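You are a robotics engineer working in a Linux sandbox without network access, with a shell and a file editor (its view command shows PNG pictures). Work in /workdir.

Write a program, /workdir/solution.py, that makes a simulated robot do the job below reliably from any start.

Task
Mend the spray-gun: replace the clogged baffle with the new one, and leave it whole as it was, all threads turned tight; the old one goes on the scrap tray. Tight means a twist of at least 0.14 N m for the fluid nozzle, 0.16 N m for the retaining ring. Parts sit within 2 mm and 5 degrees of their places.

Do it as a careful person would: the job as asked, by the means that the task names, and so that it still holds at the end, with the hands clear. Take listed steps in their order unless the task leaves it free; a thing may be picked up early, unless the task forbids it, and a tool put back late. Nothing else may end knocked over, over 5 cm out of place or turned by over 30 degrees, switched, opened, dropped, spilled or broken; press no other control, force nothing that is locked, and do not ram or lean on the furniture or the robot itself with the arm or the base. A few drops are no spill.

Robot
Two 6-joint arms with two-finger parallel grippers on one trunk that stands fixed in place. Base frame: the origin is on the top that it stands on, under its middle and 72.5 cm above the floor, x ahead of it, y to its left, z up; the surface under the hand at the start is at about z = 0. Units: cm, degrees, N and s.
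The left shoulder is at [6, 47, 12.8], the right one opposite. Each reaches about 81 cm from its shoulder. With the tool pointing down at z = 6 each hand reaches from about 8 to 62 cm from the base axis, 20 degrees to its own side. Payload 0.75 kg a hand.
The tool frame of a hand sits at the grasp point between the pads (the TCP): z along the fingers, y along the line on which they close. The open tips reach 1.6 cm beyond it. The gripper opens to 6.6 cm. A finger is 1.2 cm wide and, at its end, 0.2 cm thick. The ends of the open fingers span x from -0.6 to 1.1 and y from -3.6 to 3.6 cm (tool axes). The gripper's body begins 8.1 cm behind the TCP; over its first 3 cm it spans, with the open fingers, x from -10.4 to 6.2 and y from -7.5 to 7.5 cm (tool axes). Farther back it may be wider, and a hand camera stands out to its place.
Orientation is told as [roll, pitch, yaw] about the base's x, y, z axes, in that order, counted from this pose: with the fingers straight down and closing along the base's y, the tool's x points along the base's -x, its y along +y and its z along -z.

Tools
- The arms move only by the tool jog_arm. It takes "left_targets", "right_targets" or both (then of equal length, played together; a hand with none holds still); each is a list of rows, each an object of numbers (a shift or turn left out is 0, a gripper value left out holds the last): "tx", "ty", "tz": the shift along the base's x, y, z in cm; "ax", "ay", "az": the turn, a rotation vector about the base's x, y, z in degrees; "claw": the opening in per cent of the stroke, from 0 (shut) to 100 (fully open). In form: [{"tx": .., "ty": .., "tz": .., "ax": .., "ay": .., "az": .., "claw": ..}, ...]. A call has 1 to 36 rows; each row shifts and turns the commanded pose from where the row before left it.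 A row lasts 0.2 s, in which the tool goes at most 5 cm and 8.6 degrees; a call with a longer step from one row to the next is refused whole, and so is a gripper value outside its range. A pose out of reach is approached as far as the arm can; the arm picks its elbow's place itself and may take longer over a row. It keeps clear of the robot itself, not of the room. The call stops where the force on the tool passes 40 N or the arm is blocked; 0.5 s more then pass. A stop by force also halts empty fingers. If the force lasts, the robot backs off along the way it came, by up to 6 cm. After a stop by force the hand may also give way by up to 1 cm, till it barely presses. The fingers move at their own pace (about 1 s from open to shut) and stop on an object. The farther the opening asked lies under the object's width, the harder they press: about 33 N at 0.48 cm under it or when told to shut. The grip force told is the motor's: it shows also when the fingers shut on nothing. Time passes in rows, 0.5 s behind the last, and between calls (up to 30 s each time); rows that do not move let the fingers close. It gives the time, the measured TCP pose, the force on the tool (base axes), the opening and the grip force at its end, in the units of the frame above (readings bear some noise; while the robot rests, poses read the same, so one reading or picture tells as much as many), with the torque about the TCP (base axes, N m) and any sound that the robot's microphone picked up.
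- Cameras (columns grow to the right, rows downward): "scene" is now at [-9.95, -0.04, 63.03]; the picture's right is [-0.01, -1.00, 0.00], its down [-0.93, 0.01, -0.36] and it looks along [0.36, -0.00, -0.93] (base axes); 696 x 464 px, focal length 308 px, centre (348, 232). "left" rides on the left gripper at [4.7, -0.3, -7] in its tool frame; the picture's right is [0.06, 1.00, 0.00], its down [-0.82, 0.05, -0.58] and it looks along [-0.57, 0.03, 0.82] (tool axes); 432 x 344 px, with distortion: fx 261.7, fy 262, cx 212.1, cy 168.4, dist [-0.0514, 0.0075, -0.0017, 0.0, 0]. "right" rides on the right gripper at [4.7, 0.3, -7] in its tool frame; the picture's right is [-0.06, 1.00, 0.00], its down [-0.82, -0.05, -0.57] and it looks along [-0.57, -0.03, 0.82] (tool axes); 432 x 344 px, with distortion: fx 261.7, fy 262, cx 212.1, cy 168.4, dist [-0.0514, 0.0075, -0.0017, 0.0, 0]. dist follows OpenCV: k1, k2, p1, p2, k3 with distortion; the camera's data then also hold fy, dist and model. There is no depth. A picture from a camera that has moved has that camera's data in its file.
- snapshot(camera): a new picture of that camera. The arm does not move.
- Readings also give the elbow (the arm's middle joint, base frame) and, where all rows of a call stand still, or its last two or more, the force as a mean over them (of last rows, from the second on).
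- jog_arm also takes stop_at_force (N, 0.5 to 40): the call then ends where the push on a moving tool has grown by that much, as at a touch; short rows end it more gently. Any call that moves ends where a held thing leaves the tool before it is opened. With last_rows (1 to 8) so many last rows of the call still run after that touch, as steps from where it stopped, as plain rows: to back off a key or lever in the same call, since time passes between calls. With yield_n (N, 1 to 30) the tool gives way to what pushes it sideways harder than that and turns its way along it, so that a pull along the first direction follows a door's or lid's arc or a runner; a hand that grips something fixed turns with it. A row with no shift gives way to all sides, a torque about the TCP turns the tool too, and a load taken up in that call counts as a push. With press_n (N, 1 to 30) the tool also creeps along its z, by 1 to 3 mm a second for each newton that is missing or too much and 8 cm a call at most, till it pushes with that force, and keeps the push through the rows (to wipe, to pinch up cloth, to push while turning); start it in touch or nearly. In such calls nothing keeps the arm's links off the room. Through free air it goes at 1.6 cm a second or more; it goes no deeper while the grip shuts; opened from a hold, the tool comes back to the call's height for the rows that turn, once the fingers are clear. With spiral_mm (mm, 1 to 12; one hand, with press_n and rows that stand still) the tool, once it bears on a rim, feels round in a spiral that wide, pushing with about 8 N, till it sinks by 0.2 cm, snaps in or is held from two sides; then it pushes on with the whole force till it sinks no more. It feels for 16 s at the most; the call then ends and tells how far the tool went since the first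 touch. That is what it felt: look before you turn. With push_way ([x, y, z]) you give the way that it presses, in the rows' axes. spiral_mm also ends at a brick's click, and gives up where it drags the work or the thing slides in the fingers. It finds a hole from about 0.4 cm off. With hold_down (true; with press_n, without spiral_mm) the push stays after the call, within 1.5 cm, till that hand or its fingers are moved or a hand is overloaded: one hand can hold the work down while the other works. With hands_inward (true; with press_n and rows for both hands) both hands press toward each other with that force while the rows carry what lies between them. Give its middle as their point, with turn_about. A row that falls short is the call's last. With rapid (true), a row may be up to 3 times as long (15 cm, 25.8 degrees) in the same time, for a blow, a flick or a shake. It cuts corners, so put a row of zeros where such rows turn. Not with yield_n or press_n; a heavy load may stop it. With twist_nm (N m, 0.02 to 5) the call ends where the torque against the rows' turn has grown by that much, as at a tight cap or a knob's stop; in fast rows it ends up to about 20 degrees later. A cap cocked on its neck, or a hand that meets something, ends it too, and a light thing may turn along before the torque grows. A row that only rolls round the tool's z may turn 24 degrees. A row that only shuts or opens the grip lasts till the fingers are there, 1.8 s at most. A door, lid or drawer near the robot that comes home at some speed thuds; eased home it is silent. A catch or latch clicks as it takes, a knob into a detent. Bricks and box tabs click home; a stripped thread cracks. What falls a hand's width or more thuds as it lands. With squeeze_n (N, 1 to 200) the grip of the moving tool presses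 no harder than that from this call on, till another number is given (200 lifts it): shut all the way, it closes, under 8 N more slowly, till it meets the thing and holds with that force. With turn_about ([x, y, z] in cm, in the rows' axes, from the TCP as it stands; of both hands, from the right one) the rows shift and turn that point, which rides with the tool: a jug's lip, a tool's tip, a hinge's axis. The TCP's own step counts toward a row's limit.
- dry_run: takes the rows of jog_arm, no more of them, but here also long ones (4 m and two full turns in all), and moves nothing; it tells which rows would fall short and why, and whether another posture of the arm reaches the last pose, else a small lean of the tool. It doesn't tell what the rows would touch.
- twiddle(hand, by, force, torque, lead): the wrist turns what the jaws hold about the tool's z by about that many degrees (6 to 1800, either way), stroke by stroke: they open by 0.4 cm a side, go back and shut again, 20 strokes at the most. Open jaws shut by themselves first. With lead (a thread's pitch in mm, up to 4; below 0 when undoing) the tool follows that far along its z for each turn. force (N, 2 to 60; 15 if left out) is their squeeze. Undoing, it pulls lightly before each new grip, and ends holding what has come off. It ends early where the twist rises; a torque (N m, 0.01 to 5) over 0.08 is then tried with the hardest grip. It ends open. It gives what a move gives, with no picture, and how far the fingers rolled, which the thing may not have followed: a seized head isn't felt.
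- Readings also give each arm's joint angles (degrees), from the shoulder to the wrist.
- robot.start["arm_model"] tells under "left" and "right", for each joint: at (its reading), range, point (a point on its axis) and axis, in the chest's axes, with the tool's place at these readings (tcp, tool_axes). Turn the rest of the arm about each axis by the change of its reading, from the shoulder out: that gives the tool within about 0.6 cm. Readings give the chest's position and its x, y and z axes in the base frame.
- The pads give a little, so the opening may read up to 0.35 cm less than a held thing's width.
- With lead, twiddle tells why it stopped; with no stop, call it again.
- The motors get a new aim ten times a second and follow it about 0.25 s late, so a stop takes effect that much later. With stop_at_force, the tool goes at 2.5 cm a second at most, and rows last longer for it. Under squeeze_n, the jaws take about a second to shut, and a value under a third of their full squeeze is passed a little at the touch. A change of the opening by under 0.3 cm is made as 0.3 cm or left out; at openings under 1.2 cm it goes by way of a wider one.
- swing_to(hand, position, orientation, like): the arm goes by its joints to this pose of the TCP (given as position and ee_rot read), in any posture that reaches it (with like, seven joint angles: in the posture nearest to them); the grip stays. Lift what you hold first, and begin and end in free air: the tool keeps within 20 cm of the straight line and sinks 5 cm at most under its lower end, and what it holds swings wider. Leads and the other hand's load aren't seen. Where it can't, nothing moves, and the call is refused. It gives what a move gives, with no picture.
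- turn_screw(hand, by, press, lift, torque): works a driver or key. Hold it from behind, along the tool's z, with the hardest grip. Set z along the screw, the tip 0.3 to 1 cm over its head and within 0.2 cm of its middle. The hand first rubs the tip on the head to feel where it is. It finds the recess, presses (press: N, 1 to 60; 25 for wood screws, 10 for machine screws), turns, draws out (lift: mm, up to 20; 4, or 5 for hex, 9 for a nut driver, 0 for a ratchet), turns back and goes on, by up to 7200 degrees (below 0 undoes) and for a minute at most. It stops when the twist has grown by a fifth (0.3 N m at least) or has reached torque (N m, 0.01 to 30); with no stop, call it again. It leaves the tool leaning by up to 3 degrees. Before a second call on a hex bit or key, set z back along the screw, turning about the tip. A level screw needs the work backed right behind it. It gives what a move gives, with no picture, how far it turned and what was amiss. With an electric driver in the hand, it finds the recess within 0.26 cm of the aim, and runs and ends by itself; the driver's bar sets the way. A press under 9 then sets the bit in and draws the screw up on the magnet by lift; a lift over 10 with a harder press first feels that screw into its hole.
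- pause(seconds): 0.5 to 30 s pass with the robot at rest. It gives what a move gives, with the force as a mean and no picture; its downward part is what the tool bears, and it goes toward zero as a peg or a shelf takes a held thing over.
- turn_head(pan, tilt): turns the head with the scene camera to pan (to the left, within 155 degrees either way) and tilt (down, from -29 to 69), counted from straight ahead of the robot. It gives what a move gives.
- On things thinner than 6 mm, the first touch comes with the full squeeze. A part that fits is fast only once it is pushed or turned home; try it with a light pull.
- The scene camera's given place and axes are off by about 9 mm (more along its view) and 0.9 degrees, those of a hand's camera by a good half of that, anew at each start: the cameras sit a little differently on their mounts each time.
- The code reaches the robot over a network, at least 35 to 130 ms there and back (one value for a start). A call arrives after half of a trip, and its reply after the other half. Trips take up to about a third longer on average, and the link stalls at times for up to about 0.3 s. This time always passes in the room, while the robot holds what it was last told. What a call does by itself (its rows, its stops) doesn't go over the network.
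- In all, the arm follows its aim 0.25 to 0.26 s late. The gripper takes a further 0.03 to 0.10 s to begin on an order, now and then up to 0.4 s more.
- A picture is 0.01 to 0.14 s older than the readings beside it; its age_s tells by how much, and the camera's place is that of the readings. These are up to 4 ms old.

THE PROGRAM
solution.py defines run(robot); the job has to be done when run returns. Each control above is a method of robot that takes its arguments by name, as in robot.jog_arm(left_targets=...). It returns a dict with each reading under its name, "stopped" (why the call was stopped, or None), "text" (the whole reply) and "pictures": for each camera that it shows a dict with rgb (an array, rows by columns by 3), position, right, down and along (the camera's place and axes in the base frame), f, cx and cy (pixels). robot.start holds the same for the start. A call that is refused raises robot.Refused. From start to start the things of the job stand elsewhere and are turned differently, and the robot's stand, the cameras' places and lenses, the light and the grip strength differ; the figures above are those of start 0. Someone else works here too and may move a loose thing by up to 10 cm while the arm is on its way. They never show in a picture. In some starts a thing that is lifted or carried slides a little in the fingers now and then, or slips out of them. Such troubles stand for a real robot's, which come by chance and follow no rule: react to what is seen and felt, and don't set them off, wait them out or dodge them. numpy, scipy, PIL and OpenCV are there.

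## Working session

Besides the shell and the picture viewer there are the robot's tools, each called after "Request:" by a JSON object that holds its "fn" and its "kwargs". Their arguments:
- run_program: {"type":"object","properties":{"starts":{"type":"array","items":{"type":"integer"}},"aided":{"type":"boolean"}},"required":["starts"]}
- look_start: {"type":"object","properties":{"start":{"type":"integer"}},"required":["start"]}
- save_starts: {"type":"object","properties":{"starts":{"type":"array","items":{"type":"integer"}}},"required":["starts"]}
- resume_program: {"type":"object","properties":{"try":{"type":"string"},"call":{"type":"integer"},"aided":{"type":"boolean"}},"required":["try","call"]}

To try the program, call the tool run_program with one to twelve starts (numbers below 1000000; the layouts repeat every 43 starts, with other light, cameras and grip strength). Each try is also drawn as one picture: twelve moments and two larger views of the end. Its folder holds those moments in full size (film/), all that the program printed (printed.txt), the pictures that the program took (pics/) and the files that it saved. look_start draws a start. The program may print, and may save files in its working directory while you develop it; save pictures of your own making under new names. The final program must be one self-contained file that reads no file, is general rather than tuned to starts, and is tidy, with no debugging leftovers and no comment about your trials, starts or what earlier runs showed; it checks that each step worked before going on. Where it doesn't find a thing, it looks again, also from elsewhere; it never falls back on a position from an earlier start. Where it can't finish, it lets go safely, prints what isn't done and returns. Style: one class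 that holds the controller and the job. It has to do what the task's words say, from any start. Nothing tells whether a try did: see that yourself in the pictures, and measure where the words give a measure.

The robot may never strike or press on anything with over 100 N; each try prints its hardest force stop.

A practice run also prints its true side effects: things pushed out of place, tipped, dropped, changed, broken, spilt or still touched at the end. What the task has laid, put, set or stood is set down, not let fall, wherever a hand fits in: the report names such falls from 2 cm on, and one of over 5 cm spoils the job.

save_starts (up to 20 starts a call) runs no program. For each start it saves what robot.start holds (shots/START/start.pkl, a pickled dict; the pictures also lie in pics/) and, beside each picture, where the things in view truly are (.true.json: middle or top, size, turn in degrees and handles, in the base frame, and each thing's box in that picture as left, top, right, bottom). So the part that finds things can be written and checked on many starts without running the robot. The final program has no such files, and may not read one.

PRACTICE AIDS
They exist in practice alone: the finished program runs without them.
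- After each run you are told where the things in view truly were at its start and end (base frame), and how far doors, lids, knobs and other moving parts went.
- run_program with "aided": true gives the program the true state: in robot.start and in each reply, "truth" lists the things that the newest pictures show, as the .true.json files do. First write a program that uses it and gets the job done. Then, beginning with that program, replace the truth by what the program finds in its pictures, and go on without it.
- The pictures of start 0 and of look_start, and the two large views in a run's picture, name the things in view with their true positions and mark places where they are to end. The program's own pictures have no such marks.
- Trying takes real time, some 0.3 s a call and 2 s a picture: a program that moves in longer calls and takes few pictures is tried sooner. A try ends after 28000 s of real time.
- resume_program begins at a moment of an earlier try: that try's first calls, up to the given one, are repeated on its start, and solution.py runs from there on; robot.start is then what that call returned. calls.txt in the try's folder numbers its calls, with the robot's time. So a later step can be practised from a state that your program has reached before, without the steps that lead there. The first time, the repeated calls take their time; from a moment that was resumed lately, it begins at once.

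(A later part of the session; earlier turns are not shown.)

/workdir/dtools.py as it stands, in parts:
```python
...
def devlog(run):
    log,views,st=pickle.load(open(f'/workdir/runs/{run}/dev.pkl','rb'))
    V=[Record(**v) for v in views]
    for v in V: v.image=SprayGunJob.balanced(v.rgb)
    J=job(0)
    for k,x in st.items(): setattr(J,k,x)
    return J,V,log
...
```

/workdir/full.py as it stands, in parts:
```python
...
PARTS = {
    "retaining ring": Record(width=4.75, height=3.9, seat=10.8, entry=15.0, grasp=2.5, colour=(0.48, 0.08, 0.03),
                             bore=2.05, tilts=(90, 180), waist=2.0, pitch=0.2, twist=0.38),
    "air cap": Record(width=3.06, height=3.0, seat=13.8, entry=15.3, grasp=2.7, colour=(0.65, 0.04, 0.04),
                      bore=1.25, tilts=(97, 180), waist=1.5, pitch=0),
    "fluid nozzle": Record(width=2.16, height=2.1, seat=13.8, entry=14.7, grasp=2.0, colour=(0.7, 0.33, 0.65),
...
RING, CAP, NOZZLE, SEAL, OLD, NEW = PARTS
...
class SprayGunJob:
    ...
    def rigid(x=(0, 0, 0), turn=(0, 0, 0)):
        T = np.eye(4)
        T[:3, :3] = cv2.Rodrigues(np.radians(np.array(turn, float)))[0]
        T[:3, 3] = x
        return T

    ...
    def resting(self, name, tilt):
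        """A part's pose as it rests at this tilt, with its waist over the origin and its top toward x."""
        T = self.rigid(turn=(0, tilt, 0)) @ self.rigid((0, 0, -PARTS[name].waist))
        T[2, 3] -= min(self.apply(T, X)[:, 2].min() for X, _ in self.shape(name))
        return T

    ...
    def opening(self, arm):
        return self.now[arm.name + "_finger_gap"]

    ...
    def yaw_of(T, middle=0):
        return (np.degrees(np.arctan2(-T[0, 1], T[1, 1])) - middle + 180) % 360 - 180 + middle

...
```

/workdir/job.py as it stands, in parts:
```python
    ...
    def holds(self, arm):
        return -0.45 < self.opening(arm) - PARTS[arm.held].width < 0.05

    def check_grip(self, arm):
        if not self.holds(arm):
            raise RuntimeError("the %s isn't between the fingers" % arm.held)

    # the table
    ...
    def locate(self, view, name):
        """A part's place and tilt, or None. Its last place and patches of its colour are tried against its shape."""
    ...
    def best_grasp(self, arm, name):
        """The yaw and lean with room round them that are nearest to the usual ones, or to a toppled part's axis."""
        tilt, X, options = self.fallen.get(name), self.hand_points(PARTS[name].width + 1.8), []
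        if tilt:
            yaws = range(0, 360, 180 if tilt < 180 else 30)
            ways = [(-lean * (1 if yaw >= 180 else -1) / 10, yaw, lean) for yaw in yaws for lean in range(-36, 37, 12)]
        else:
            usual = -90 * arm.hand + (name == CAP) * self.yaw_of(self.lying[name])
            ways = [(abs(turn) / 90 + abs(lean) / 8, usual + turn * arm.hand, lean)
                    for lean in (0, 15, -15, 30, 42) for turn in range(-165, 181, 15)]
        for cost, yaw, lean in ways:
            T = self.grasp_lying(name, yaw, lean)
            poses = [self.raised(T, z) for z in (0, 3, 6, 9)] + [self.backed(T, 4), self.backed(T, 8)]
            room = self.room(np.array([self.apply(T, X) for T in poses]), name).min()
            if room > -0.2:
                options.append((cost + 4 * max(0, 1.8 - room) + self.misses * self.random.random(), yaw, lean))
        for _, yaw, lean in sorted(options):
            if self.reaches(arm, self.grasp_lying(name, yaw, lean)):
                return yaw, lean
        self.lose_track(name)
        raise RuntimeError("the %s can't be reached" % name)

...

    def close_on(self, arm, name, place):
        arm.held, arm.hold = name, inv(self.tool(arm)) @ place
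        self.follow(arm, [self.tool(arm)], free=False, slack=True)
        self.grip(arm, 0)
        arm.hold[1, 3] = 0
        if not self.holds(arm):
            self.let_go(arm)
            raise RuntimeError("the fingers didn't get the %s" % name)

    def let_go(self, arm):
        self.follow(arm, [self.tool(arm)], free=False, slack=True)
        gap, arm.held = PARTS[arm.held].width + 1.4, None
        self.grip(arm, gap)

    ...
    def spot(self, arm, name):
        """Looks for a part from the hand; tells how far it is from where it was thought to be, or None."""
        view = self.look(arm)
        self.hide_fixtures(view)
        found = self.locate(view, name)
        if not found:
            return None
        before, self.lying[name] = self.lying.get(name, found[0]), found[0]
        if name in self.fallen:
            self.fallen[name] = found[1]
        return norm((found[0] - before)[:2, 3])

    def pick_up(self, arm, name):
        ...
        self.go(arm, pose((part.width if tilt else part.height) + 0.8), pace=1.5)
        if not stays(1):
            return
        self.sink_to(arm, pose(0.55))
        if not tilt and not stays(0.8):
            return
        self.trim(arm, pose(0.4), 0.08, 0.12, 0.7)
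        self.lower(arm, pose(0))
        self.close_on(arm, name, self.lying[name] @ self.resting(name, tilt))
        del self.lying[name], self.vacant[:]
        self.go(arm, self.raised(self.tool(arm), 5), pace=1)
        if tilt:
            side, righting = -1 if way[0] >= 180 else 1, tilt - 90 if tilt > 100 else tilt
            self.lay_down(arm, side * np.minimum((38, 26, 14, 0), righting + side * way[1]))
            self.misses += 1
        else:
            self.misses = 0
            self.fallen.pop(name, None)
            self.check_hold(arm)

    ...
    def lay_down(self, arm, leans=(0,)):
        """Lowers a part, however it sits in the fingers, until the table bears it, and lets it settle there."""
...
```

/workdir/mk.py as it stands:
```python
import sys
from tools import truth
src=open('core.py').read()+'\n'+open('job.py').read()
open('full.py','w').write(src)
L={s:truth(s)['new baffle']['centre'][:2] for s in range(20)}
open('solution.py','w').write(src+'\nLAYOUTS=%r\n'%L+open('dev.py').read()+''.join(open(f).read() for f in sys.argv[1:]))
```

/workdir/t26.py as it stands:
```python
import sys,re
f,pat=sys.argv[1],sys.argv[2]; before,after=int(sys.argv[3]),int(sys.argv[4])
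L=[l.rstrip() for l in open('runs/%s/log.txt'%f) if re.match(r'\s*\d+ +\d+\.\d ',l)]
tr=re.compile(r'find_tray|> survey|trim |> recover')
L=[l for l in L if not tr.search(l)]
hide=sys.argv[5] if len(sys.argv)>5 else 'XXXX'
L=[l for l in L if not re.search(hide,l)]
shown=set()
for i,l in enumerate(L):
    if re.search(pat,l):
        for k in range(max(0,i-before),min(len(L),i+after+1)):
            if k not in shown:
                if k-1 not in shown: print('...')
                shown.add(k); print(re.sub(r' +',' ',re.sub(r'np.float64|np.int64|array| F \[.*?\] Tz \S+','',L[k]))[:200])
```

```bash
cd /workdir && python3 t26.py 024_start174 "ERROR|DROP" 3 40 "scene (retain|air|seal|clog|fluid)|locate .* retaining" | cut -c1-200 | head -130
```

```text
...
 74 134.9 free_spot -> (([-14., 7., 0.]), -90, 0) p [-0.02 -0.3 21.17] zax [0.09 0.38] yaw 79.3 gap 4.52 32.8
 75 144.4 ! jog_arm {'heard': 'thud'}
 76 146.0 ! pause {'heard': 'thud, thud'}
 79 150.0 !! DROP retaining ring [-14.1 6.8 19.11] ['clogged baffle', 'seal ring', 'fluid nozzle', 'air cap'] 0.0 true [-90.8 -97.2] -73.10 yaw -106.0 tilt 91
 79 150.0 !! ERROR the arm was stopped: the held thing left the tool
 81 152.5 let_go -> None p [-14.17 6.59 19.14] zax [-0.59 -0.3 ] yaw -90.7 gap 6.12 0.0
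 81 152.5 > search retaining ring
 82 156.3 travel [11.72 33.09 30. ] -> None p [11.66 32.98 30.15] zax [ 0.7 -0.15] yaw -0.6 gap 6.12 0.0
 84 157.4 locate 13 scene new baffle [0.94, 0.94] (([-8.72, 19.46, -0. ]), 22, 0) true [-8.6 19.2] 0.00 yaw -171.0 tilt 0
 86 165.6 locate 14 scene new baffle [0.88, 0.81] (([-9.7 , 19.65, -0.02]), 22, 0) true [-8.6 19.2] 0.00 yaw -171.0 tilt 0
 87 173.7 > take_off air cap
 88 177.5 travel [ 0. -0.22 20. ] 4.56 -> None p [ 0.28 -0.23 19.77] zax [-0.11 0.02] yaw -89.9 gap 4.52 0.1
 89 177.5 sight 15 True [0.64] change [ 0.03 0.04 0.06 -0.23 0.13 -0.03] at [ 0.32 -0.19 19.83]
 91 179.0 sight 16 True [0.65] change [ 0. 0.04 0.03 -0.1 0.03 0. ] at [-0.04 -0.47 18.96]
 92 181.2 sink_to [ 0. -0.22 16.65] -> None p [-0.08 -0.28 16.87] zax [ 0.03 -0.19] yaw -90.1 gap 4.52 0.2
 95 184.0 close_on air cap [ 0. 0. 13.8] -> None p [-0.07 -0.17 16.52] zax [-0.07 -0.09] yaw -90.0 gap 2.88 33.1
 98 187.6 hold 17 air cap [0.57, 0.62] in hand [ 0.18 -0. 2.69] ax [0.66 0.3 ] gap 2.88 est [ 0. 0.28 18.38] yaw -3.2 true [0. 0.2] 18.30 yaw -93.0 tilt 1
 98 187.6 > park
 99 187.6 locate 18 scene new baffle [0.85, 0.85] (([-8.7 , 19.44, -0. ]), 22, 0) true [-8.6 19.2] 0.00 yaw -171.0 tilt 0
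 99 187.6 free_spot -> (([10., 12., 0.]), -90, 0) p [ 0.02 0.04 21.07] zax [-0.31 1.2 ] yaw -90.0 gap 2.88 32.4
 100 199.5 travel [ 9.99 11.79 8.69] -> None p [10.1 11.83 9.1 ] zax [0.49 0.48] yaw -89.7 gap 2.88 32.8
 100 199.5 > set_down [10. 12. 0.] -90
 101 199.5 hold 19 air cap [0.58, 0.59] in hand [0.07 0.03 2.77] ax [1.82 0.23] gap 2.88 est [10.16 11.93 6.33] yaw -4.1 true [10.1 12. ] 6.30 yaw -93.0 tilt 1
 103 202.5 hold 20 air cap [0.63, 0.62] in hand [0.07 0.04 2.78] ax [1.89 0.13] gap 2.88 est [ 9.93 11.98 2.36] yaw -3.0 true [ 9.8 12. ] 2.40 yaw -93.0 tilt 2
 104 204.8 sink_to [ 9.96 11.84 3.67] -> None p [ 9.94 11.82 3.67] zax [0.29 1.73] yaw -90.3 gap 2.88 33.6
 111 210.5 lower [ 9.96 11.84 1.27] -> True p [10. 11.77 2.59] zax [0.11 1.74] yaw -90.2 gap 2.88 33.0
 114 213.1 let_go -> None p [10.02 11.85 2.79] zax [0.03 1.54] yaw -90.4 gap 4.48 0.0
 116 214.9 locate 21 left air cap [0.69, 0.62, 0.58] (([10. , 12.01, -0.19]), -3, 0) true [10. 12.1] 0.00 yaw -94.0 tilt 0
 116 214.9 > take_off fluid nozzle
 117 219.3 travel [-0.04 -0.22 20. ] 3.66 -> None p [-0.01 -0.43 19.78] zax [-0.34 0.52] yaw -99.7 gap 3.68 0.1
 118 219.3 sight 22 True [0.56] change [-0.01 -0.04 -0.09 0.06 -0. 0.05] at [-0.03 -0.47 19.7 ]
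 120 220.9 sight 23 True [0.59] change [-0.01 -0.04 -0.09 0.08 -0.06 -0. ] at [-0.04 -0.34 17.92]
 120 220.9 centre [0.73] [-0.03 0.06 0.03]
 121 223.9 sink_to [-0.04 -0.22 15.95] -> None p [-0.05 -0.26 15.95] zax [ 0.02 -0.21] yaw -100.1 gap 3.68 0.1
 124 226.7 close_on fluid nozzle [ 0. 0. 13.8] -> None p [-0.05 -0.25 15.7 ] zax [-0. -0.41] yaw -100.2 gap 2.04 33.2
 125 232.3 turn -100 80 -> None p [ 0.02 0.16 15.76] zax [0.31 0.25] yaw 79.6 gap 2.04 33.3
 127 234.1 let_go -> None p [ 0.04 0.23 15.76] zax [0.65 0.5 ] yaw 79.7 gap 3.56 0.1
 131 242.2 close_on fluid nozzle [ 0. 0. 13.86] -> None p [-0.07 -0.33 15.83] zax [ 0.31 -0.36] yaw -100.4 gap 2.04 32.9
 132 247.8 turn -100 80 -> None p [ 0. 0.09 15.91] zax [0.13 0.38] yaw 79.8 gap 1.92 32.9
 134 249.6 let_go -> None p [ 0.04 0.09 15.92] zax [0.22 0.37] yaw 79.9 gap 3.52 0.1
 137 256.6 close_on fluid nozzle [ 0. 0. 13.93] -> None p [-0.03 -0.19 15.84] zax [-0.04 0.01] yaw -100.1 gap 1.92 32.8
 138 262.2 turn -100 80 -> None p [ 0.02 0.08 15.9 ] zax [0.25 0.46] yaw 79.6 gap 1.92 33.4
 140 264.2 let_go -> None p [ 0.01 0.06 15.92] zax [0.44 0.43] yaw 79.7 gap 3.52 0.1
 143 271.5 close_on fluid nozzle [ 0. 0. 14.] -> None p [-0.04 -0.18 15.94] zax [0.08 0.08] yaw -100.5 gap 1.92 32.8
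 144 277.1 turn -100 80 -> None p [ 0.03 0.06 16.02] zax [-0.17 0.32] yaw 79.4 gap 1.92 33.3
...
 264 473.9 lower [-8.85 18.77 1.97] -> False p [-8.87 18.85 1.93] zax [0.21 0.13] yaw -90.3 gap 5.16 0.0
 266 476.0 close_on new baffle [-8.85 18.99 -0.03] -> None p [-8.84 18.98 1.93] zax [0.31 0.53] yaw -90.5 gap 3.2 32.9
 268 477.8 hold 50 new baffle [0.51, 0.53] in hand [-0.02 0. 1.96] ax [1.83 0.03] gap 3.2 est [-8.89 19.06 5. ] yaw 8.8 true [-8.7 19.3] 5.00 yaw -171.0 tilt 0
 273 485.9 !! DROP new baffle [-9.06 18.95 10.16] [] 0.0 true [-8.5 19.1] -0.40 yaw -89.0 tilt 90
 273 485.9 !! ERROR the arm was stopped: the held thing left the tool
 275 488.2 let_go -> None p [-9. 18.89 10.35] zax [ 0.26 -0.46] yaw -91.6 gap 4.8 0.1
 275 488.2 > search new baffle
 276 493.1 travel [11.72 33.09 30. ] -> None p [11.75 32.73 30.19] zax [0.74 0.27] yaw -0.3 gap 4.8 0.0
 278 494.2 locate 51 scene new baffle [0.72, 0.72, 0.59] (([-8.64, 19.43, -0.06]), 1, 90) true [-8.5 19.1] -0.40 yaw -89.0 tilt 90
 280 503.2 locate 52 scene new baffle [0.72, 0.72, 0.47] (([-8.65, 19.43, -0.06]), 1, 90) true [-8.5 19.1] -0.40 yaw -89.0 tilt 90
 280 503.2 > pick_up new baffle
 280 503.2 best_grasp new baffle -> ((-75.0), -15) p [11.84 32.79 30.33] zax [0.94 0.17] yaw -0.2 gap 4.8 0.0
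 281 515.4 travel [-7.97 16.92 9.83] 5.2 -> None p [-7.86 17.37 9.91] zax [-3.9 14.19] yaw -74.8 gap 5.2 0.1
 282 515.4 locate 53 left new baffle [0.91, 0.91, 0.91] (([-8.76, 19. , 0.03]), 1, 90) true [-8.5 19.1] -0.40 yaw -89.0 tilt 90
 283 515.4 > pick_up new baffle
 283 515.4 best_grasp new baffle -> (0, -36) p [-7.86 17.37 9.91] zax [-3.9 14.19] yaw -74.8 gap 5.2 0.1
 284 529.7 travel [-3.23 19.07 8.84] 5.2 -> None p [-3.3 18.84 9.15] zax [-32.65 -0.54] yaw 0.8 gap 5.2 0.1
 285 529.7 locate 55 left new baffle [0.66, 0.66, 0.65] (([-8.73, 19.08, -0.02]), 179, 90) true [-8.5 19.1] -0.40 yaw -89.0 tilt 90
 286 529.7 > pick_up new baffle
 286 529.7 best_grasp new baffle -> (0, -36) p [-3.3 18.84 9.15] zax [-32.65 -0.54] yaw 0.8 gap 5.2 0.1
 287 549.7 travel [-14.26 19.13 8.79] 5.2 -> None p [-14.18 19.35 8.74] zax [33.16 0.58] yaw 179.9 gap 5.2 0.0
 288 549.7 locate 57 left new baffle [0.82, 0.82, 0.81] (([-8.93, 18.86, -0.03]), 1, 90) true [-8.5 19.1] -0.40 yaw -89.0 tilt 90
 289 549.7 > pick_up new baffle
 289 549.7 best_grasp new baffle -> (0, -36) p [-14.18 19.35 8.74] zax [33.16 0.58] yaw 179.9 gap 5.2 0.0
 290 570.2 travel [-3.4 18.91 8.78] 5.2 -> None p [-3.39 18.96 8.68] zax [-33.6 0.16] yaw 0.2 gap 5.2 0.2
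 291 570.2 locate 59 left new baffle [0.68, 0.68, 0.68] (([-8.74, 19.08, -0.03]), 180, 90) true [-8.5 19.1] -0.40 yaw -89.0 tilt 90
 292 570.2 > pick_up new baffle
 292 570.2 best_grasp new baffle -> (0, -36) p [-3.39 18.96 8.68] zax [-33.6 0.16] yaw 0.2 gap 5.2 0.2
 293 589.9 travel [-14.28 19.12 8.78] 5.2 -> None p [-14.44 19.19 8.83] zax [33.49 0.04] yaw 179.9 gap 5.2 0.1
 294 589.9 locate 61 left new baffle [0.84, 0.84, 0.84] (([-8.87, 18.85, -0.07]), 0, 90) true [-8.5 19.1] -0.40 yaw -89.0 tilt 90
 295 589.9 > pick_up new baffle
 295 589.9 best_grasp new baffle -> (0, -36) p [-14.44 19.19 8.83] zax [33.49 0.04] yaw 179.9 gap 5.2 0.1
 296 610.0 travel [-3.34 18.89 8.74] 5.2 -> None p [-3.28 19.03 8.6 ] zax [-33.51 -0.03] yaw 0.3 gap 5.2 0.0
 297 610.0 locate 63 left new baffle [0.72, 0.72, 0.72] (([-8.7 , 19.06, -0.01]), 179, 90) true [-8.5 19.1] -0.40 yaw -89.0 tilt 90
 298 610.0 > pick_up new baffle
 298 610.0 best_grasp new baffle -> (0, -36) p [-3.28 19.03 8.6 ] zax [-33.51 -0.03] yaw 0.3 gap 5.2 0.0
 299 629.4 travel [-14.24 19.2 8.8 ] 5.2 -> None p [-14.22 19.28 8.8 ] zax [33.33 -0.75] yaw 178.9 gap 5.2 0.1
 300 629.4 locate 65 left new baffle [0.86, 0.86, 0.85] (([-8.91, 18.85, -0.07]), 1, 90) true [-8.5 19.1] -0.40 yaw -89.0 tilt 90
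 301 629.4 > pick_up new baffle
 301 629.4 best_grasp new baffle -> (0, -36) p [-14.22 19.28 8.8 ] zax [33.33 -0.75] yaw 178.9 gap 5.2 0.1
 302 649.2 travel [-3.38 18.93 8.74] 5.2 -> None p [-3.53 19.11 8.7 ] zax [-33.69 -0.23] yaw 0.7 gap 5.2 0.0
 303 649.2 locate 67 left new baffle [0.72, 0.71, 0.71] (([-8.73, 19.08, -0. ]), -180, 90) true [-8.5 19.1] -0.40 yaw -89.0 tilt 90
 304 649.2 > pick_up new baffle
 304 649.2 best_grasp new baffle -> (0, -36) p [-3.53 19.11 8.7 ] zax [-33.69 -0.23] yaw 0.7 gap 5.2 0.0
 305 668.6 travel [-14.26 19.07 8.81] 5.2 -> None p [-14.35 19.05 8.72] zax [33.9 0.45] yaw -179.6 gap 5.2 0.0
```

```bash
cd /workdir && python3 t26.py 024_start175 "DROP|can't be" 5 4 "scene (retain|air|seal|clog|new)" | cut -c1-200 | head -70;  python3 t26.py 024_start154 "DROP|ERROR" 12 10 "scene (retain|air|seal|clog|new)" | cut -c1-200 | tail -50
```

```text
...
 66 126.8 comes_free -> True p [-0.03 -0.03 14.45] zax [0.73 0.74] yaw 79.6 gap 4.55 33.1
 69 130.9 hold 11 retaining ring [0.59, 0.6] in hand [0.13 0.01 2.27] ax [ 0.59 -0.33] gap 4.55 est [ 0.02 -0.05 18.89] yaw 176.6 true [0. 0.] 18.70 yaw -87.0 tilt 2
 69 130.9 > park
 70 130.9 free_spot -> (([-14., 8., 0.]), -90, 0) p [ 0.01 -0. 21.17] zax [0.95 1.92] yaw 79.7 gap 4.55 32.5
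 71 135.8 ! jog_arm {'heard': 'thud'}
 75 141.2 !! DROP retaining ring [-4.69 2.35 21.61] ['clogged baffle', 'seal ring', 'fluid nozzle', 'air cap'] 0.0 true [-22.9 7.3] 0.00 yaw -136.0 tilt 0
 75 141.2 !! ERROR the arm was stopped: the held thing left the tool
 77 143.6 let_go -> None p [-4.68 2.3 22.27] zax [ 1.69 -2.35] yaw 24.0 gap 6.14 0.0
 77 143.6 > take_off retaining ring
 78 148.4 travel [-0.04 -0.22 20. ] 6.25 -> None p [ 0.1 -0.3 21.1] zax [-1.49 0.68] yaw -99.9 gap 6.14 0.0
...
 186 312.2 comes_free -> True p [ 0.09 0.08 16.82] zax [ 2.3 -2.33] yaw 79.8 gap 1.95 32.7
 189 314.7 hold 25 fluid nozzle [0.48, 0.49] in hand [ 0.22 -0.01 2.03] ax [0.4 0.3] gap 1.95 est [ 0.42 -0.42 19.52] yaw -177.5 true [ 0.4 -0.3] 19.50 yaw -77.0 tilt 6
 189 314.7 > park
 190 314.7 free_spot -> (([-10., 12., 0.]), -90, 0) p [ 0.28 -0.02 21.51] zax [ 4.72 -5.53] yaw 80.1 gap 1.95 32.8
 191 322.4 ! jog_arm {'heard': 'thud'}
 195 327.7 !! DROP fluid nozzle [-5.57 6.79 21.87] ['clogged baffle', 'seal ring'] 0.0 true [-5.8 5.9] -0.40 yaw -30.0 tilt 90
 195 327.7 !! ERROR the arm was stopped: the held thing left the tool
 197 329.6 let_go -> None p [-5.58 6.79 22.22] zax [-3.12 -3.03] yaw -19.4 gap 3.6 0.0
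 197 329.6 > take_off fluid nozzle
 198 333.2 travel [-0.04 -0.22 20. ] 3.66 -> None p [-0.2 -0.08 20.57] zax [-1.29 -0.4 ] yaw -100.2 gap 3.6 0.0
...
 389 556.3 > pick_up fluid nozzle
 389 556.3 best_grasp fluid nozzle -> ((-60.0), 30) p [ 0.07 -0.22 21.37] zax [-0.68 0.46] yaw -90.2 gap 4.48 0.0
 390 564.8 travel [-7.26 10.1 9.26] 3.96 -> None p [-7.13 10.04 9.53] zax [ 14.5 -25.33] yaw -59.7 gap 3.98 0.1
 391 564.8 locate 63 left fluid nozzle [0.68, 0.66, 0.6] (([-5.16, 6.28, -0.28]), -115, 90) true [-5.8 5.9] -0.40 yaw -30.0 tilt 90
 392 564.8 > pick_up fluid nozzle
 392 564.8 !! ERROR the fluid nozzle can't be reached
 392 564.8 > search fluid nozzle
 393 574.7 travel [12.71 33.99 30. ] -> None p [12.77 33.97 29.92] zax [-0.23 -0.19] yaw -0.1 gap 3.98 0.1
 395 575.7 locate 65 scene fluid nozzle [] None true [-5.8 5.9] -0.40 yaw -30.0 tilt 90
 397 579.7 locate 66 scene fluid nozzle [0.55, 0.51, 0.48] (([-6.3 , 6.41, 0.01]), -119, 90) true [-5.8 5.9] -0.40 yaw -30.0 tilt 90
...
 473 775.3 > pick_up fluid nozzle
 473 775.3 best_grasp fluid nozzle -> ((-45.0), 30) p [12.75 33.76 30.33] zax [ 0.19 -0.3 ] yaw 0.2 gap 3.98 0.0
 474 783.8 travel [-8.67 9.3 9.26] 3.96 -> None p [-8.6 9.63 9.09] zax [ 20.19 -20.33] yaw -45.0 gap 3.98 0.0
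 475 783.8 locate 100 left fluid nozzle [0.62, 0.61, 0.51] (([-5.15, 6.27, -0.24]), -119, 90) true [-5.8 5.9] -0.40 yaw -30.0 tilt 90
 476 783.8 > pick_up fluid nozzle
 476 783.8 !! ERROR the fluid nozzle can't be reached
 476 783.8 > search fluid nozzle
 477 793.7 travel [12.71 33.99 30. ] -> None p [12.78 34.03 29.97] zax [-0.04 0.01] yaw -0.3 gap 3.98 0.0
 479 794.8 locate 102 scene fluid nozzle [] None true [-5.8 5.9] -0.40 yaw -30.0 tilt 90
 481 798.5 locate 103 scene fluid nozzle [0.57, 0.52, 0.51] (([-6.31, 6.39, 0.01]), -117, 90) true [-5.8 5.9] -0.40 yaw -30.0 tilt 90
 192 333.8 hold 29 seal ring [0.9, 0.91] in hand [0.35 0. 1.78] ax [-0.21 -0.01] gap 2.98 est [ 0.01 0.08 19.55] yaw 1.3 true [0. 0.] 19.50 yaw -90.0 tilt 1
 192 333.8 > park
...
 215 365.0 > calibrate [((0, -5, 21), 80, 18)]
 216 366.9 travel [ 0. -5. 21.] -> None p [-0.16 -5.11 20.73] zax [ 3.02 17.04] yaw 79.9 gap 6.6 0.0
 217 366.9 sight 36 True [0.64] change [-0.07 0.07 -0.03 -0.1 -0.11 -0.05] at [-0.23 -5.04 20.7 ]
 217 366.9 > take_off clogged baffle 80 18
 218 368.7 travel [-0. -0.01 20. ] 4.9 -> None p [ 0.29 -0.12 19.72] zax [ 3.14 17.06] yaw 80.1 gap 4.9 0.0
 219 368.7 sight 37 True [0.58] change [ 0.04 0.12 -0.17 -0.2 0.16 0.11] at [ 0.33 -0. 19.56]
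 221 370.6 sight 38 True [0.55] change [ 0.03 0.04 -0.1 -0.06 0.2 0.06] at [ 0.06 0.31 15.26]
 222 372.3 sink_to [-0. -0.01 14.21] -> None p [-0.05 0.02 14.09] zax [ 2.75 17.02] yaw 80.4 gap 4.9 0.0
 224 374.2 close_on clogged baffle [ 0. 0. 11.8] -> None p [-0.04 0.03 14.1 ] zax [ 2.97 17.18] yaw 80.4 gap 3.22 33.2
 224 374.2 > take_deeper
 229 379.3 lower [-0.05 0.02 13.49] 0.15 -> False p [-0.11 -0.03 13.63] zax [ 2.97 17.18] yaw 80.4 gap 3.53 0.0
 245 396.2 let_go -> None p [-0.12 -0.42 13.08] zax [ 3.17 16.48] yaw 80.3 gap 4.77 0.0
 245 396.2 !! ERROR the fingers didn't get the clogged baffle
 246 398.8 > take_off_baffle
 246 398.8 > calibrate [((0, -15, 26), 80, 5), ((0, -10, 22), 80, 15)]
 247 401.2 travel [ 0. -15. 26.] -> None p [ 0.12 -14.85 26.43] zax [1.25 5.63] yaw 79.7 gap 4.77 0.1
 248 401.2 sight 39 True [0.75] change [ 0.02 -0.11 0.26 0.21 -0.21 -0.18] at [ 0.14 -14.96 26.68]
 249 403.5 travel [ 0. -10. 22.] -> None p [ -0.1 -10.1 22.32] zax [ 2.55 14.82] yaw 79.9 gap 4.77 0.1
 250 403.5 sight 40 True [0.74] change [ 0. -0.06 -0.04 0.07 0.03 -0.03] at [ -0.1 -10.16 22.27]
 250 403.5 > calibrate [((0, -5, 21), 80, 18)]
 251 405.3 travel [ 0. -5. 21.] -> None p [-0.03 -5.17 20.59] zax [ 3. 17.17] yaw 80.3 gap 4.77 0.1
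 252 405.3 sight 41 True [0.68] change [ 0.01 0.03 -0.02 -0.03 0.07 0.03] at [-0.02 -5.14 20.57]
 252 405.3 > take_off clogged baffle 80 18
...
 593 800.2 hold 93 fluid nozzle [0.56, 0.55] in hand [0.71 0.01 1.94] ax [-17.85 -0.72] gap 1.95 est [-0.01 0.07 14.54] yaw -5.8 true [0. 0.] 14.30 yaw 22.0 tilt 0
 597 803.8 dip 0.4 -> None p [ 0.07 -0.19 17.01] zax [ -0.78 -17.42] yaw -90.2 gap 1.95 33.2
 599 805.4 lower [ 0.07 -0.18 15.66] -> True p [ 0.08 -0.19 17. ] zax [ -0.39 -18.44] yaw -90.1 gap 1.95 33.0
 601 806.2 hold 94 fluid nozzle [0.44, 0.48] in hand [0.72 0.01 1.93] ax [-18.15 -0.66] gap 1.95 est [-0.03 0.05 14.83] yaw -5.7 true [ 0. -0.1] 14.50 yaw 22.0 tilt 2
 605 809.9 dip 0.4 -> None p [ 0.07 -0.05 16.58] zax [ -0.94 -17.25] yaw -90.0 gap 1.95 32.8
 607 811.4 lower [ 0.05 -0.01 15.65] -> True p [ 0.06 -0.02 16.56] zax [ -0.49 -18.45] yaw -90.1 gap 1.95 32.5
 609 812.4 hold 95 fluid nozzle [0.45, 0.46] in hand [0.7 0.02 1.94] ax [-18.64 -1.01] gap 1.95 est [ 0.08 0.06 14.99] yaw -6.7 true [0.1 0. ] 14.70 yaw 22.0 tilt 1
 622 822.9 dip 0.4 -> None p [-0.03 -0.09 16.87] zax [ -0.55 -18.47] yaw -89.8 gap 1.95 33.6
 623 823.6 lower [-0.02 -0.08 15.65] -> True p [-0.01 -0.07 16.86] zax [ -0.97 -18.7 ] yaw -89.7 gap 1.95 33.4
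 625 824.4 hold 96 fluid nozzle [0.42, 0.47] in hand [0.74 0.02 1.9 ] ax [-18.96 -1. ] gap 1.95 est [ 0.07 0.09 14.95] yaw -6.7 true [0.1 0. ] 14.60 yaw 22.0 tilt 1
 635 833.0 dip 0.4 -> None p [ 0.1 -0.07 16.88] zax [ -0.95 -19.28] yaw -89.6 gap 1.95 33.3
 636 833.8 lower [ 0.1 -0.08 15.63] -> True p [ 0.09 -0.06 16.87] zax [ -0.76 -19.16] yaw -89.8 gap 1.95 32.9
 637 834.5 !! ERROR the fluid nozzle doesn't go on
 638 836.3 > lay_down
 638 836.3 free_spot [0] -> (([14., -1., 0.]), -90, 0) p [-0.18 0.33 21.42] zax [ -1.2 -18.21] yaw -90.3 gap 1.95 33.3
 639 841.0 travel [14. -1.22 8. ] -> None p [14.2 -1.4 7.83] zax [0.07 0. ] yaw -90.1 gap 1.95 32.7
 640 842.9 sink_to [14. -1.22 5. ] -> None p [13.85 -1.31 5.01] zax [-0.01 -0.1 ] yaw -89.8 gap 1.95 33.1
 652 852.0 lower [14. -1.22 0.5 ] 0.25 -> True p [14. -1.31 2.53] zax [ 0.3 -0.27] yaw -89.9 gap 1.95 33.0
 654 853.7 let_go -> None p [14.02 -1.32 2.53] zax [ 0.21 -0.38] yaw -90.0 gap 3.56 0.0
 656 855.7 locate 97 left fluid nozzle [0.86, 0.84, 0.49] (([14.01, -0.49, -0.08]), -1, 0) true [14. -0.6] 0.00 yaw 22.0 tilt 0
 657 855.7 locate 98 scene fluid nozzle [0.66, 0.64, 0.59] (([13.84, -0.53, 0.08]), -1, 0) true [14. -0.6] 0.00 yaw 22.0 tilt 0
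 657 855.7 > pick_up fluid nozzle
 657 855.7 best_grasp fluid nozzle -> ((-60.0), 0) p [13.89 -1.18 10.28] zax [-0.14 0.08] yaw -90.1 gap 3.56 0.1
```

```bash
cd /workdir && python3 - <<'E'
s=open('job.py').read()
def rep(old,new):
    global s
    assert s.count(old)==1,(s.count(old),old)
    s=s.replace(old,new)
rep("""        before, self.lying[name] = self.lying.get(name, found[0]), found[0]
        if name in self.fallen:
            self.fallen[name] = found[1]
        return norm((found[0] - before)[:2, 3])
""","""        place, tilt = found
        before = self.lying.get(name, place)
        ends_alike = tilt == self.fallen.get(name) == 90 and name != NOZZLE
        self.lying[name] = place @ self.rigid(turn=(0, 0, 180 * (ends_alike and (inv(before) @ place)[0, 0] < 0)))
        if name in self.fallen:
            self.fallen[name] = tilt
        return norm((place - before)[:2, 3])
""")
rep("""            yaws = range(0, 360, 180 if tilt < 180 else 30)
            ways = [(-lean * (1 if yaw >= 180 else -1) / 10, yaw, lean) for yaw in yaws for lean in range(-36, 37, 12)]
""","""            ways = [(lean / (10 if yaw < 180 else -10) if tilt == 180 or yaw % 180 == 0 else 20 + abs(lean) / 8, yaw, lean)
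                    for yaw in range(0, 360, 15) for lean in range(-36, 37, 12)]
""")
rep("""    def close_on(self, arm, name, place):
""","""    def close_on(self, arm, name, place, askew=False):
""")
rep("""        if not self.holds(arm):
            self.let_go(arm)
            raise RuntimeError("the fingers didn't get""","""        if not (self.holds(arm) or askew and self.opening(arm) > 0.5):
            self.let_go(arm)
            raise RuntimeError("the fingers didn't get""")
rep("""        gap, arm.held = PARTS[arm.held].width + 1.4, None
""","""        gap, arm.held = max(PARTS[arm.held].width, self.opening(arm)) + 1.4, None
""")
rep("""        self.close_on(arm, name, self.lying[name] @ self.resting(name, tilt))
""","""        askew = 0 < tilt < 180 and way[0] % 180 != 0
        self.close_on(arm, name, self.lying[name] @ self.resting(name, tilt), askew)
""")
rep("""            self.lay_down(arm, side * np.minimum((38, 26, 14, 0), righting + side * way[1]))
""","""            self.lay_down(arm, (way[1], 0) if askew else side * np.minimum((38, 26, 14, 0), righting + side * way[1]))
""")
rep('''"""The yaw and lean with room round them that are nearest to the usual ones, or to a toppled part's axis."""''',
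    '''"""The yaw and lean with room round them that are nearest to the usual ones, or that help to right a toppled part."""''')
open('job.py','w').write(s)
E
python3 mk.py x3.py && cat > t32.py <<'E'
from dtools import *
import time
for run,i,name in (('024_start172',64,NOZZLE),('024_start175',63,NOZZLE),('024_start174',55,NEW)):
    J,V,log=devlog(run); v=V[i]; J.fitted=v.fitted; J.lying=dict(v.lying); J.fallen=dict(v.fallen)
    J.now=log[v.n-1][2]
    r=J.locate(v,name); J.lying[name]=r[0]; J.fallen[name]=r[1]
    t=time.time(); print(run,r[0][:3,3],J.yaw_of(r[0]),r[1],J.best_grasp(J.left,name),time.time()-t)
E
python3 t32.py
```

```text
Traceback (most recent call last):
  File "/workdir/t32.py", line 7, in <module>
    t=time.time(); print(run,r[0][:3,3],J.yaw_of(r[0]),r[1],J.best_grasp(J.left,name),time.time()-t)
                                                            ~~~~~~~~~~~~^^^^^^^^^^^^^
  File "/workdir/full.py", line 858, in best_grasp
    if self.reaches(arm, self.grasp_lying(name, yaw, lean)):
       ~~~~~~~~~~~~^^^^^^^^^^^^^^^^^^^^^^^^^^^^^^^^^^^^^^^^
  File "/workdir/full.py", line 864, in reaches
    return self.joints_for(arm, self.route(arm, [self.raised(T, 9), self.backed(T, 8), T], 8)) is not None
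                                ~~~~~~~~~~^^^^^^^^^^^^^^^^^^^^^^^^^^^^^^^^^^^^^^^^^^^^^^^^^^^
  File "/workdir/full.py", line 323, in route
    poses = [self.tool(arm)]
             ~~~~~~~~~^^^^^
  File "/workdir/full.py", line 238, in tool
    q, cal = self.joints(arm) if q is None else q, arm.cal if cal is None else cal
             ~~~~~~~~~~~^^^^^
  File "/workdir/full.py", line 233, in joints
    q = np.array(self.now[arm.name + "_joint angles"])[JOINTS]
                 ~~~~~~~~^^^^^^^^^^^^^^^^^^^^^^^^^^^^
KeyError: 'left_joint angles'
```

```bash
cd /workdir && sed -i 's/J.now=log\[v.n-1\]\[2\]/J.now=[l[2] for l in log[:v.n] if "left_joint angles" in l[2]][-1]/' t32.py && python3 t32.py
```

```text
024_start172 [15.25 -0.34 -0.07] -98.52902629610792 90 (150, 24) 0.1703338623046875
024_start175 [-5.19  6.33 -0.23] -115.87776399740038 90 (60, 36) 0.16086840629577637
024_start174 [-8.73 19.08 -0.02] 179.47073279867652 90 (0, -36) 0.20810842514038086
```

Request:
{"fn": "run_program", "kwargs": {"starts": [172,174,175,178,179,180,181,182,183,184,185,186], "aided": true}}

```text
start 172: the program ran to its end; ended at 521 s after 305 calls; force stops 0; side effects: gun distributor is still touched; picture: runs/025_start172/film.png
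truly, at the start (base frame, cm): new baffle middle [7.1, 25.7, 0.6], turned 157.0 degrees; air cap middle [12.0, 9.0, 15.3], turned -90.0 degrees; retaining ring middle [12.0, 9.0, 12.7], turned -90.0 degrees; scrap tray middle [20.8, -19.5, 1.4], turned -122.0 degrees; leaflet middle [38.8, 17.1, 13.3], turned -84.0 degrees
truly, at the end (base frame, cm): new baffle middle [7.0, 25.7, 0.6], turned 157.0 degrees; seal ring middle [-1.9, 18.1, 0.4], turned -90.0 degrees; air cap middle [19.9, 23.3, 1.5], turned -90.0 degrees; fluid nozzle middle [8.7, 11.8, 1.9], turned -119.0 degrees; retaining ring middle [16.9, 32.9, 2.4], turned 159.0 degrees; clogged baffle middle [20.6, -19.7, 1.0], turned -108.0 degrees; scrap tray middle [20.8, -19.5, 1.4], turned -122.0 degrees; leaflet middle [38.8, 17.1, 13.3], turned -84.0 degrees
Trying again: the arm was stopped: the held thing left the tool.
Trying again: the arm was stopped: the held thing left the tool.
Trying again: the fingers didn't get the fluid nozzle.
crashed 305 UFuncTypeError(<ufunc 'multiply'>, 'same_kind', dtype('float64'), dtype('bool'), 2)

start 174: the program ran to its end; ended at 460 s after 266 calls; force stops 0; side effects: gun ring on the floor; gun distributor is still touched; picture: runs/025_start174/film.png
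truly, at the start (base frame, cm): new baffle middle [3.4, 28.2, 0.6], turned -171.0 degrees; air cap middle [12.0, 9.0, 15.3], turned -90.0 degrees; retaining ring middle [12.0, 9.0, 12.7], turned -90.0 degrees; scrap tray middle [4.9, -14.2, 1.4], turned 151.0 degrees; leaflet middle [34.1, 2.0, 13.3], turned -103.0 degrees
truly, at the end (base frame, cm): new baffle middle [3.4, 28.2, 0.6], turned -170.0 degrees; seal ring middle [-9.9, 18.1, 0.4], turned -90.0 degrees; air cap middle [21.8, 21.4, 1.5], turned -91.0 degrees; fluid nozzle middle [-1.8, 16.3, 1.1], turned 113.0 degrees; clogged baffle middle [4.6, -14.5, 1.0], turned -107.0 degrees; scrap tray middle [4.9, -14.2, 1.4], turned 151.0 degrees; leaflet middle [34.1, 2.0, 13.3], turned -103.0 degrees
Trying again: the arm was stopped: the held thing left the tool.
crashed 266 UFuncTypeError(<ufunc 'multiply'>, 'same_kind', dtype('float64'), dtype('bool'), 2)

start 175: the program ran to its end; ended at 514 s after 307 calls; force stops 0; side effects: gun ring on the floor; gun distributor is still touched; picture: runs/025_start175/film.png
truly, at the start (base frame, cm): new baffle middle [18.0, 19.1, 0.6], turned -115.0 degrees; air cap middle [12.0, 9.0, 15.3], turned -90.0 degrees; retaining ring middle [12.0, 9.0, 12.7], turned -90.0 degrees; scrap tray middle [13.4, -15.5, 1.4], turned -32.0 degrees; leaflet middle [43.2, 5.2, 13.3], turned -83.0 degrees
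truly, at the end (base frame, cm): new baffle middle [17.8, 19.0, 0.6], turned -115.0 degrees; seal ring middle [25.9, 5.3, 0.4], turned -90.0 degrees; air cap middle [-2.3, 16.9, 1.5], turned -92.0 degrees; fluid nozzle middle [23.4, -9.9, 0.8], turned 143.0 degrees; clogged baffle middle [12.9, -15.4, 1.0], turned -105.0 degrees; scrap tray middle [13.5, -15.4, 1.4], turned -32.0 degrees; leaflet middle [43.2, 5.2, 13.3], turned -83.0 degrees
Trying again: the arm was stopped: the held thing left the tool.
Trying again: the fingers didn't get the retaining ring.
Trying again: the arm was stopped: the held thing left the tool.
Trying again: the fingers didn't get the fluid nozzle.
crashed 307 UFuncTypeError(<ufunc 'multiply'>, 'same_kind', dtype('float64'), dtype('bool'), 2)

start 178: the program ran to its end; ended at 476 s after 303 calls; force stops 0; side effects: gun distributor is still touched; picture: runs/025_start178/film.png
truly, at the start (base frame, cm): new baffle middle [26.8, 19.7, 0.6], turned 67.0 degrees; air cap middle [27.0, 4.0, 15.3], turned -90.0 degrees; fluid nozzle middle [27.0, 4.0, 14.8], turned -90.0 degrees; retaining ring middle [27.0, 4.0, 12.7], turned -90.0 degrees; scrap tray middle [14.2, -15.5, 1.4], turned 65.0 degrees; leaflet middle [48.7, -8.3, 13.3], turned -83.0 degrees
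truly, at the end (base frame, cm): new baffle middle [26.7, 19.8, 0.6], turned 66.0 degrees; air cap middle [14.8, 19.4, 1.5], turned -90.0 degrees; fluid nozzle middle [13.4, -0.6, 1.1], turned 124.0 degrees; retaining ring middle [12.9, 11.0, 1.9], turned 103.0 degrees; clogged baffle middle [13.7, -16.6, 1.0], turned -106.0 degrees; scrap tray middle [14.2, -15.5, 1.4], turned 65.0 degrees; leaflet middle [48.7, -8.3, 13.3], turned -83.0 degrees
Trying again: the arm was stopped: the held thing left the tool.
Trying again: the arm was stopped: the held thing left the tool.
crashed 303 UFuncTypeError(<ufunc 'multiply'>, 'same_kind', dtype('float64'), dtype('bool'), 2)

start 179: the program ran to its end; ended at 464 s after 302 calls; force stops 0; side effects: gun distributor is still touched; picture: runs/025_start179/film.png
truly, at the start (base frame, cm): new baffle middle [15.5, 31.8, 0.6], turned 57.0 degrees; air cap middle [12.0, 9.0, 15.3], turned -90.0 degrees; retaining ring middle [12.0, 9.0, 12.7], turned -90.0 degrees; scrap tray middle [7.0, -25.6, 1.4], turned 58.0 degrees; leaflet middle [35.6, 8.9, 13.3], turned -91.0 degrees
truly, at the end (base frame, cm): new baffle middle [15.5, 31.9, 0.6], turned 56.0 degrees; seal ring middle [1.8, 26.2, 0.4], turned -91.0 degrees; air cap middle [19.6, 22.3, 1.5], turned -89.0 degrees; fluid nozzle middle [-9.8, 15.1, 1.1], turned 68.0 degrees; retaining ring middle [-2.1, 18.1, 1.9], turned 106.0 degrees; clogged baffle middle [7.2, -25.5, 1.0], turned -109.0 degrees; scrap tray middle [7.0, -25.6, 1.4], turned 58.0 degrees; leaflet middle [35.6, 8.9, 13.3], turned -91.0 degrees
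Trying again: the arm was stopped: the held thing left the tool.
crashed 302 UFuncTypeError(<ufunc 'multiply'>, 'same_kind', dtype('float64'), dtype('bool'), 2)

start 180: the program ran to its end; ended at 443 s after 270 calls; force stops 0; side effects: gun distributor is still touched; gun worn was dropped, not set down; picture: runs/025_start180/film.png
truly, at the start (base frame, cm): new baffle middle [3.1, 12.7, 0.6], turned 98.0 degrees; air cap middle [12.0, 9.0, 15.3], turned -90.0 degrees; retaining ring middle [12.0, 9.0, 12.7], turned -90.0 degrees; scrap tray middle [15.3, -22.5, 1.4], turned 34.0 degrees; leaflet middle [33.9, 17.1, 13.3], turned -69.0 degrees
truly, at the end (base frame, cm): 
Trying again: the clogged baffle isn't between the fingers.
crashed 270 UFuncTypeError(<ufunc 'multiply'>, 'same_kind', dtype('float64'), dtype('bool'), 2)

start 181: the program ran to its end; ended at 433 s after 265 calls; force stops 0; side effects: gun distributor is still touched; picture: runs/025_start181/film.png
truly, at the start (base frame, cm): new baffle middle [28.3, 25.6, 0.6], turned 179.0 degrees; air cap middle [12.0, 9.0, 15.3], turned -90.0 degrees; retaining ring middle [12.0, 9.0, 12.7], turned -90.0 degrees; scrap tray middle [23.2, -20.0, 1.4], turned 1.0 degrees; leaflet middle [45.8, 3.6, 13.3], turned -94.0 degrees
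truly, at the end (base frame, cm): new baffle middle [28.3, 25.5, 0.6], turned 178.0 degrees; seal ring middle [-7.8, 22.3, 0.4], turned -90.0 degrees; air cap middle [1.9, 20.9, 1.5], turned -90.0 degrees; fluid nozzle middle [24.1, 16.8, 1.1], turned 111.0 degrees; retaining ring middle [28.1, 8.6, 1.9], turned 102.0 degrees; clogged baffle middle [22.7, -20.0, 1.0], turned -108.0 degrees; scrap tray middle [23.3, -19.8, 1.4], turned 1.0 degrees; leaflet middle [45.8, 3.6, 13.3], turned -94.0 degrees
crashed 265 UFuncTypeError(<ufunc 'multiply'>, 'same_kind', dtype('float64'), dtype('bool'), 2)

start 182: the program ran to its end; ended at 452 s after 287 calls; force stops 0; side effects: gun distributor is still touched; picture: runs/025_start182/film.png
truly, at the start (base frame, cm): new baffle middle [10.1, 14.1, 0.6], turned 98.0 degrees; air cap middle [22.0, 9.0, 15.3], turned -90.0 degrees; fluid nozzle middle [22.0, 9.0, 14.8], turned -90.0 degrees; retaining ring middle [22.0, 9.0, 12.7], turned -90.0 degrees; scrap tray middle [20.6, -18.1, 1.4], turned 61.0 degrees; leaflet middle [53.3, 11.1, 13.3], turned -83.0 degrees
truly, at the end (base frame, cm): new baffle middle [10.1, 14.1, 0.6], turned 98.0 degrees; air cap middle [30.0, 24.2, 1.5], turned -90.0 degrees; fluid nozzle middle [14.2, 4.4, 0.8], turned -125.0 degrees; retaining ring middle [34.0, 16.2, 1.9], turned 104.0 degrees; clogged baffle middle [20.2, -18.2, 1.0], turned -109.0 degrees; scrap tray middle [20.5, -18.1, 1.4], turned 61.0 degrees; leaflet middle [53.3, 11.1, 13.3], turned -83.0 degrees
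Trying again: the arm was stopped: the held thing left the tool.
Trying again: the fingers didn't get the fluid nozzle.
crashed 287 UFuncTypeError(<ufunc 'multiply'>, 'same_kind', dtype('float64'), dtype('bool'), 2)

start 183: the program ran to its end; ended at 512 s after 302 calls; force stops 0; side effects: gun distributor is still touched; picture: runs/025_start183/film.png
truly, at the start (base frame, cm): new baffle middle [11.5, 12.3, 0.6], turned 74.0 degrees; air cap middle [22.0, 9.0, 15.3], turned -90.0 degrees; retaining ring middle [22.0, 9.0, 12.7], turned -90.0 degrees; scrap tray middle [8.8, -14.1, 1.4], turned 9.0 degrees; leaflet middle [55.2, 11.7, 13.3], turned -89.0 degrees
truly, at the end (base frame, cm): new baffle middle [11.5, 12.4, 0.6], turned 74.0 degrees; seal ring middle [30.0, 23.9, 0.4], turned -90.0 degrees; air cap middle [60.2, -12.1, 1.5], turned 146.0 degrees; fluid nozzle middle [36.0, 8.0, 1.1], turned 113.0 degrees; retaining ring middle [34.1, 16.0, 1.9], turned 104.0 degrees; clogged baffle middle [8.3, -14.5, 1.0], turned -107.0 degrees; scrap tray middle [8.8, -14.1, 1.4], turned 9.0 degrees; leaflet middle [55.2, 11.7, 13.3], turned -89.0 degrees
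Trying again: the arm was stopped: the held thing left the tool.
Trying again: the arm was stopped: the held thing left the tool.
crashed 302 UFuncTypeError(<ufunc 'multiply'>, 'same_kind', dtype('float64'), dtype('bool'), 2)

start 184: the program ran to its end; ended at 440 s after 270 calls; force stops 0; side effects: gun distributor is still touched; picture: runs/025_start184/film.png
truly, at the start (base frame, cm): new baffle middle [30.0, 23.5, 0.6], turned 52.0 degrees; air cap middle [27.0, 9.0, 15.3], turned -90.0 degrees; fluid nozzle middle [27.0, 9.0, 14.8], turned -90.0 degrees; retaining ring middle [27.0, 9.0, 12.7], turned -90.0 degrees; scrap tray middle [32.1, -15.6, 1.4], turned -40.0 degrees; leaflet middle [62.0, 15.2, 13.3], turned -93.0 degrees
truly, at the end (base frame, cm): new baffle middle [29.5, 24.1, 0.6], turned 53.0 degrees; seal ring middle [17.1, 23.1, 0.4], turned -90.0 degrees; air cap middle [39.0, 16.2, 1.5], turned -90.0 degrees; fluid nozzle middle [13.1, 16.3, 1.1], turned 113.0 degrees; retaining ring middle [43.3, 26.8, 2.4], turned -164.0 degrees; clogged baffle middle [32.0, -15.7, 1.0], turned -109.0 degrees; scrap tray middle [32.1, -15.6, 1.4], turned -40.0 degrees; leaflet middle [62.0, 15.2, 13.3], turned -93.0 degrees
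Trying again: the arm was stopped: the held thing left the tool.
crashed 270 UFuncTypeError(<ufunc 'multiply'>, 'same_kind', dtype('float64'), dtype('bool'), 2)

start 185: the program ran to its end; ended at 477 s after 307 calls; force stops 0; side effects: gun distributor is still touched; picture: runs/025_start185/film.png
truly, at the start (base frame, cm): new baffle middle [23.1, 16.9, 0.6], turned 180.0 degrees; air cap middle [22.0, 4.0, 15.3], turned -90.0 degrees; retaining ring middle [22.0, 4.0, 12.7], turned -90.0 degrees; scrap tray middle [10.9, -20.6, 1.4], turned 144.0 degrees; leaflet middle [45.2, -3.0, 13.3], turned -95.0 degrees
truly, at the end (base frame, cm): new baffle middle [23.1, 17.0, 0.6], turned 180.0 degrees; seal ring middle [14.4, 24.0, 0.4], turned -91.0 degrees; air cap middle [30.2, 26.0, 1.5], turned -90.0 degrees; fluid nozzle middle [2.2, 18.1, 1.1], turned 112.0 degrees; retaining ring middle [12.2, 16.3, 1.9], turned 105.0 degrees; clogged baffle middle [10.9, -20.6, 1.0], turned -110.0 degrees; scrap tray middle [10.9, -20.5, 1.4], turned 144.0 degrees; leaflet middle [45.2, -3.0, 13.3], turned -95.0 degrees
Trying again: the arm was stopped: the held thing left the tool.
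crashed 307 UFuncTypeError(<ufunc 'multiply'>, 'same_kind', dtype('float64'), dtype('bool'), 2)

start 186: the program ran to its end; ended at 486 s after 324 calls; force stops 0; side effects: gun distributor is still touched; picture: runs/025_start186/film.png
truly, at the start (base frame, cm): new baffle middle [11.6, 26.6, 0.6], turned 162.0 degrees; air cap middle [22.0, 4.0, 15.3], turned -90.0 degrees; fluid nozzle middle [22.0, 4.0, 14.8], turned -90.0 degrees; retaining ring middle [22.0, 4.0, 12.7], turned -90.0 degrees; scrap tray middle [19.9, -20.9, 1.4], turned 139.0 degrees; leaflet middle [55.8, 16.2, 13.3], turned -86.0 degrees
truly, at the end (base frame, cm): new baffle middle [11.4, 26.5, 0.6], turned 163.0 degrees; seal ring middle [22.0, 23.0, 0.4], turned -88.0 degrees; air cap middle [12.1, 16.1, 1.5], turned -88.0 degrees; fluid nozzle middle [30.2, 19.9, 1.1], turned 112.0 degrees; retaining ring middle [34.1, 11.9, 1.9], turned -42.0 degrees; clogged baffle middle [20.2, -20.5, 1.0], turned -108.0 degrees; scrap tray middle [20.0, -20.7, 1.4], turned 139.0 degrees
Trying again: the arm was stopped: the held thing left the tool.
Trying again: the arm was stopped: the held thing left the tool.
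crashed 324 UFuncTypeError(<ufunc 'multiply'>, 'same_kind', dtype('float64'), dtype('bool'), 2)
```

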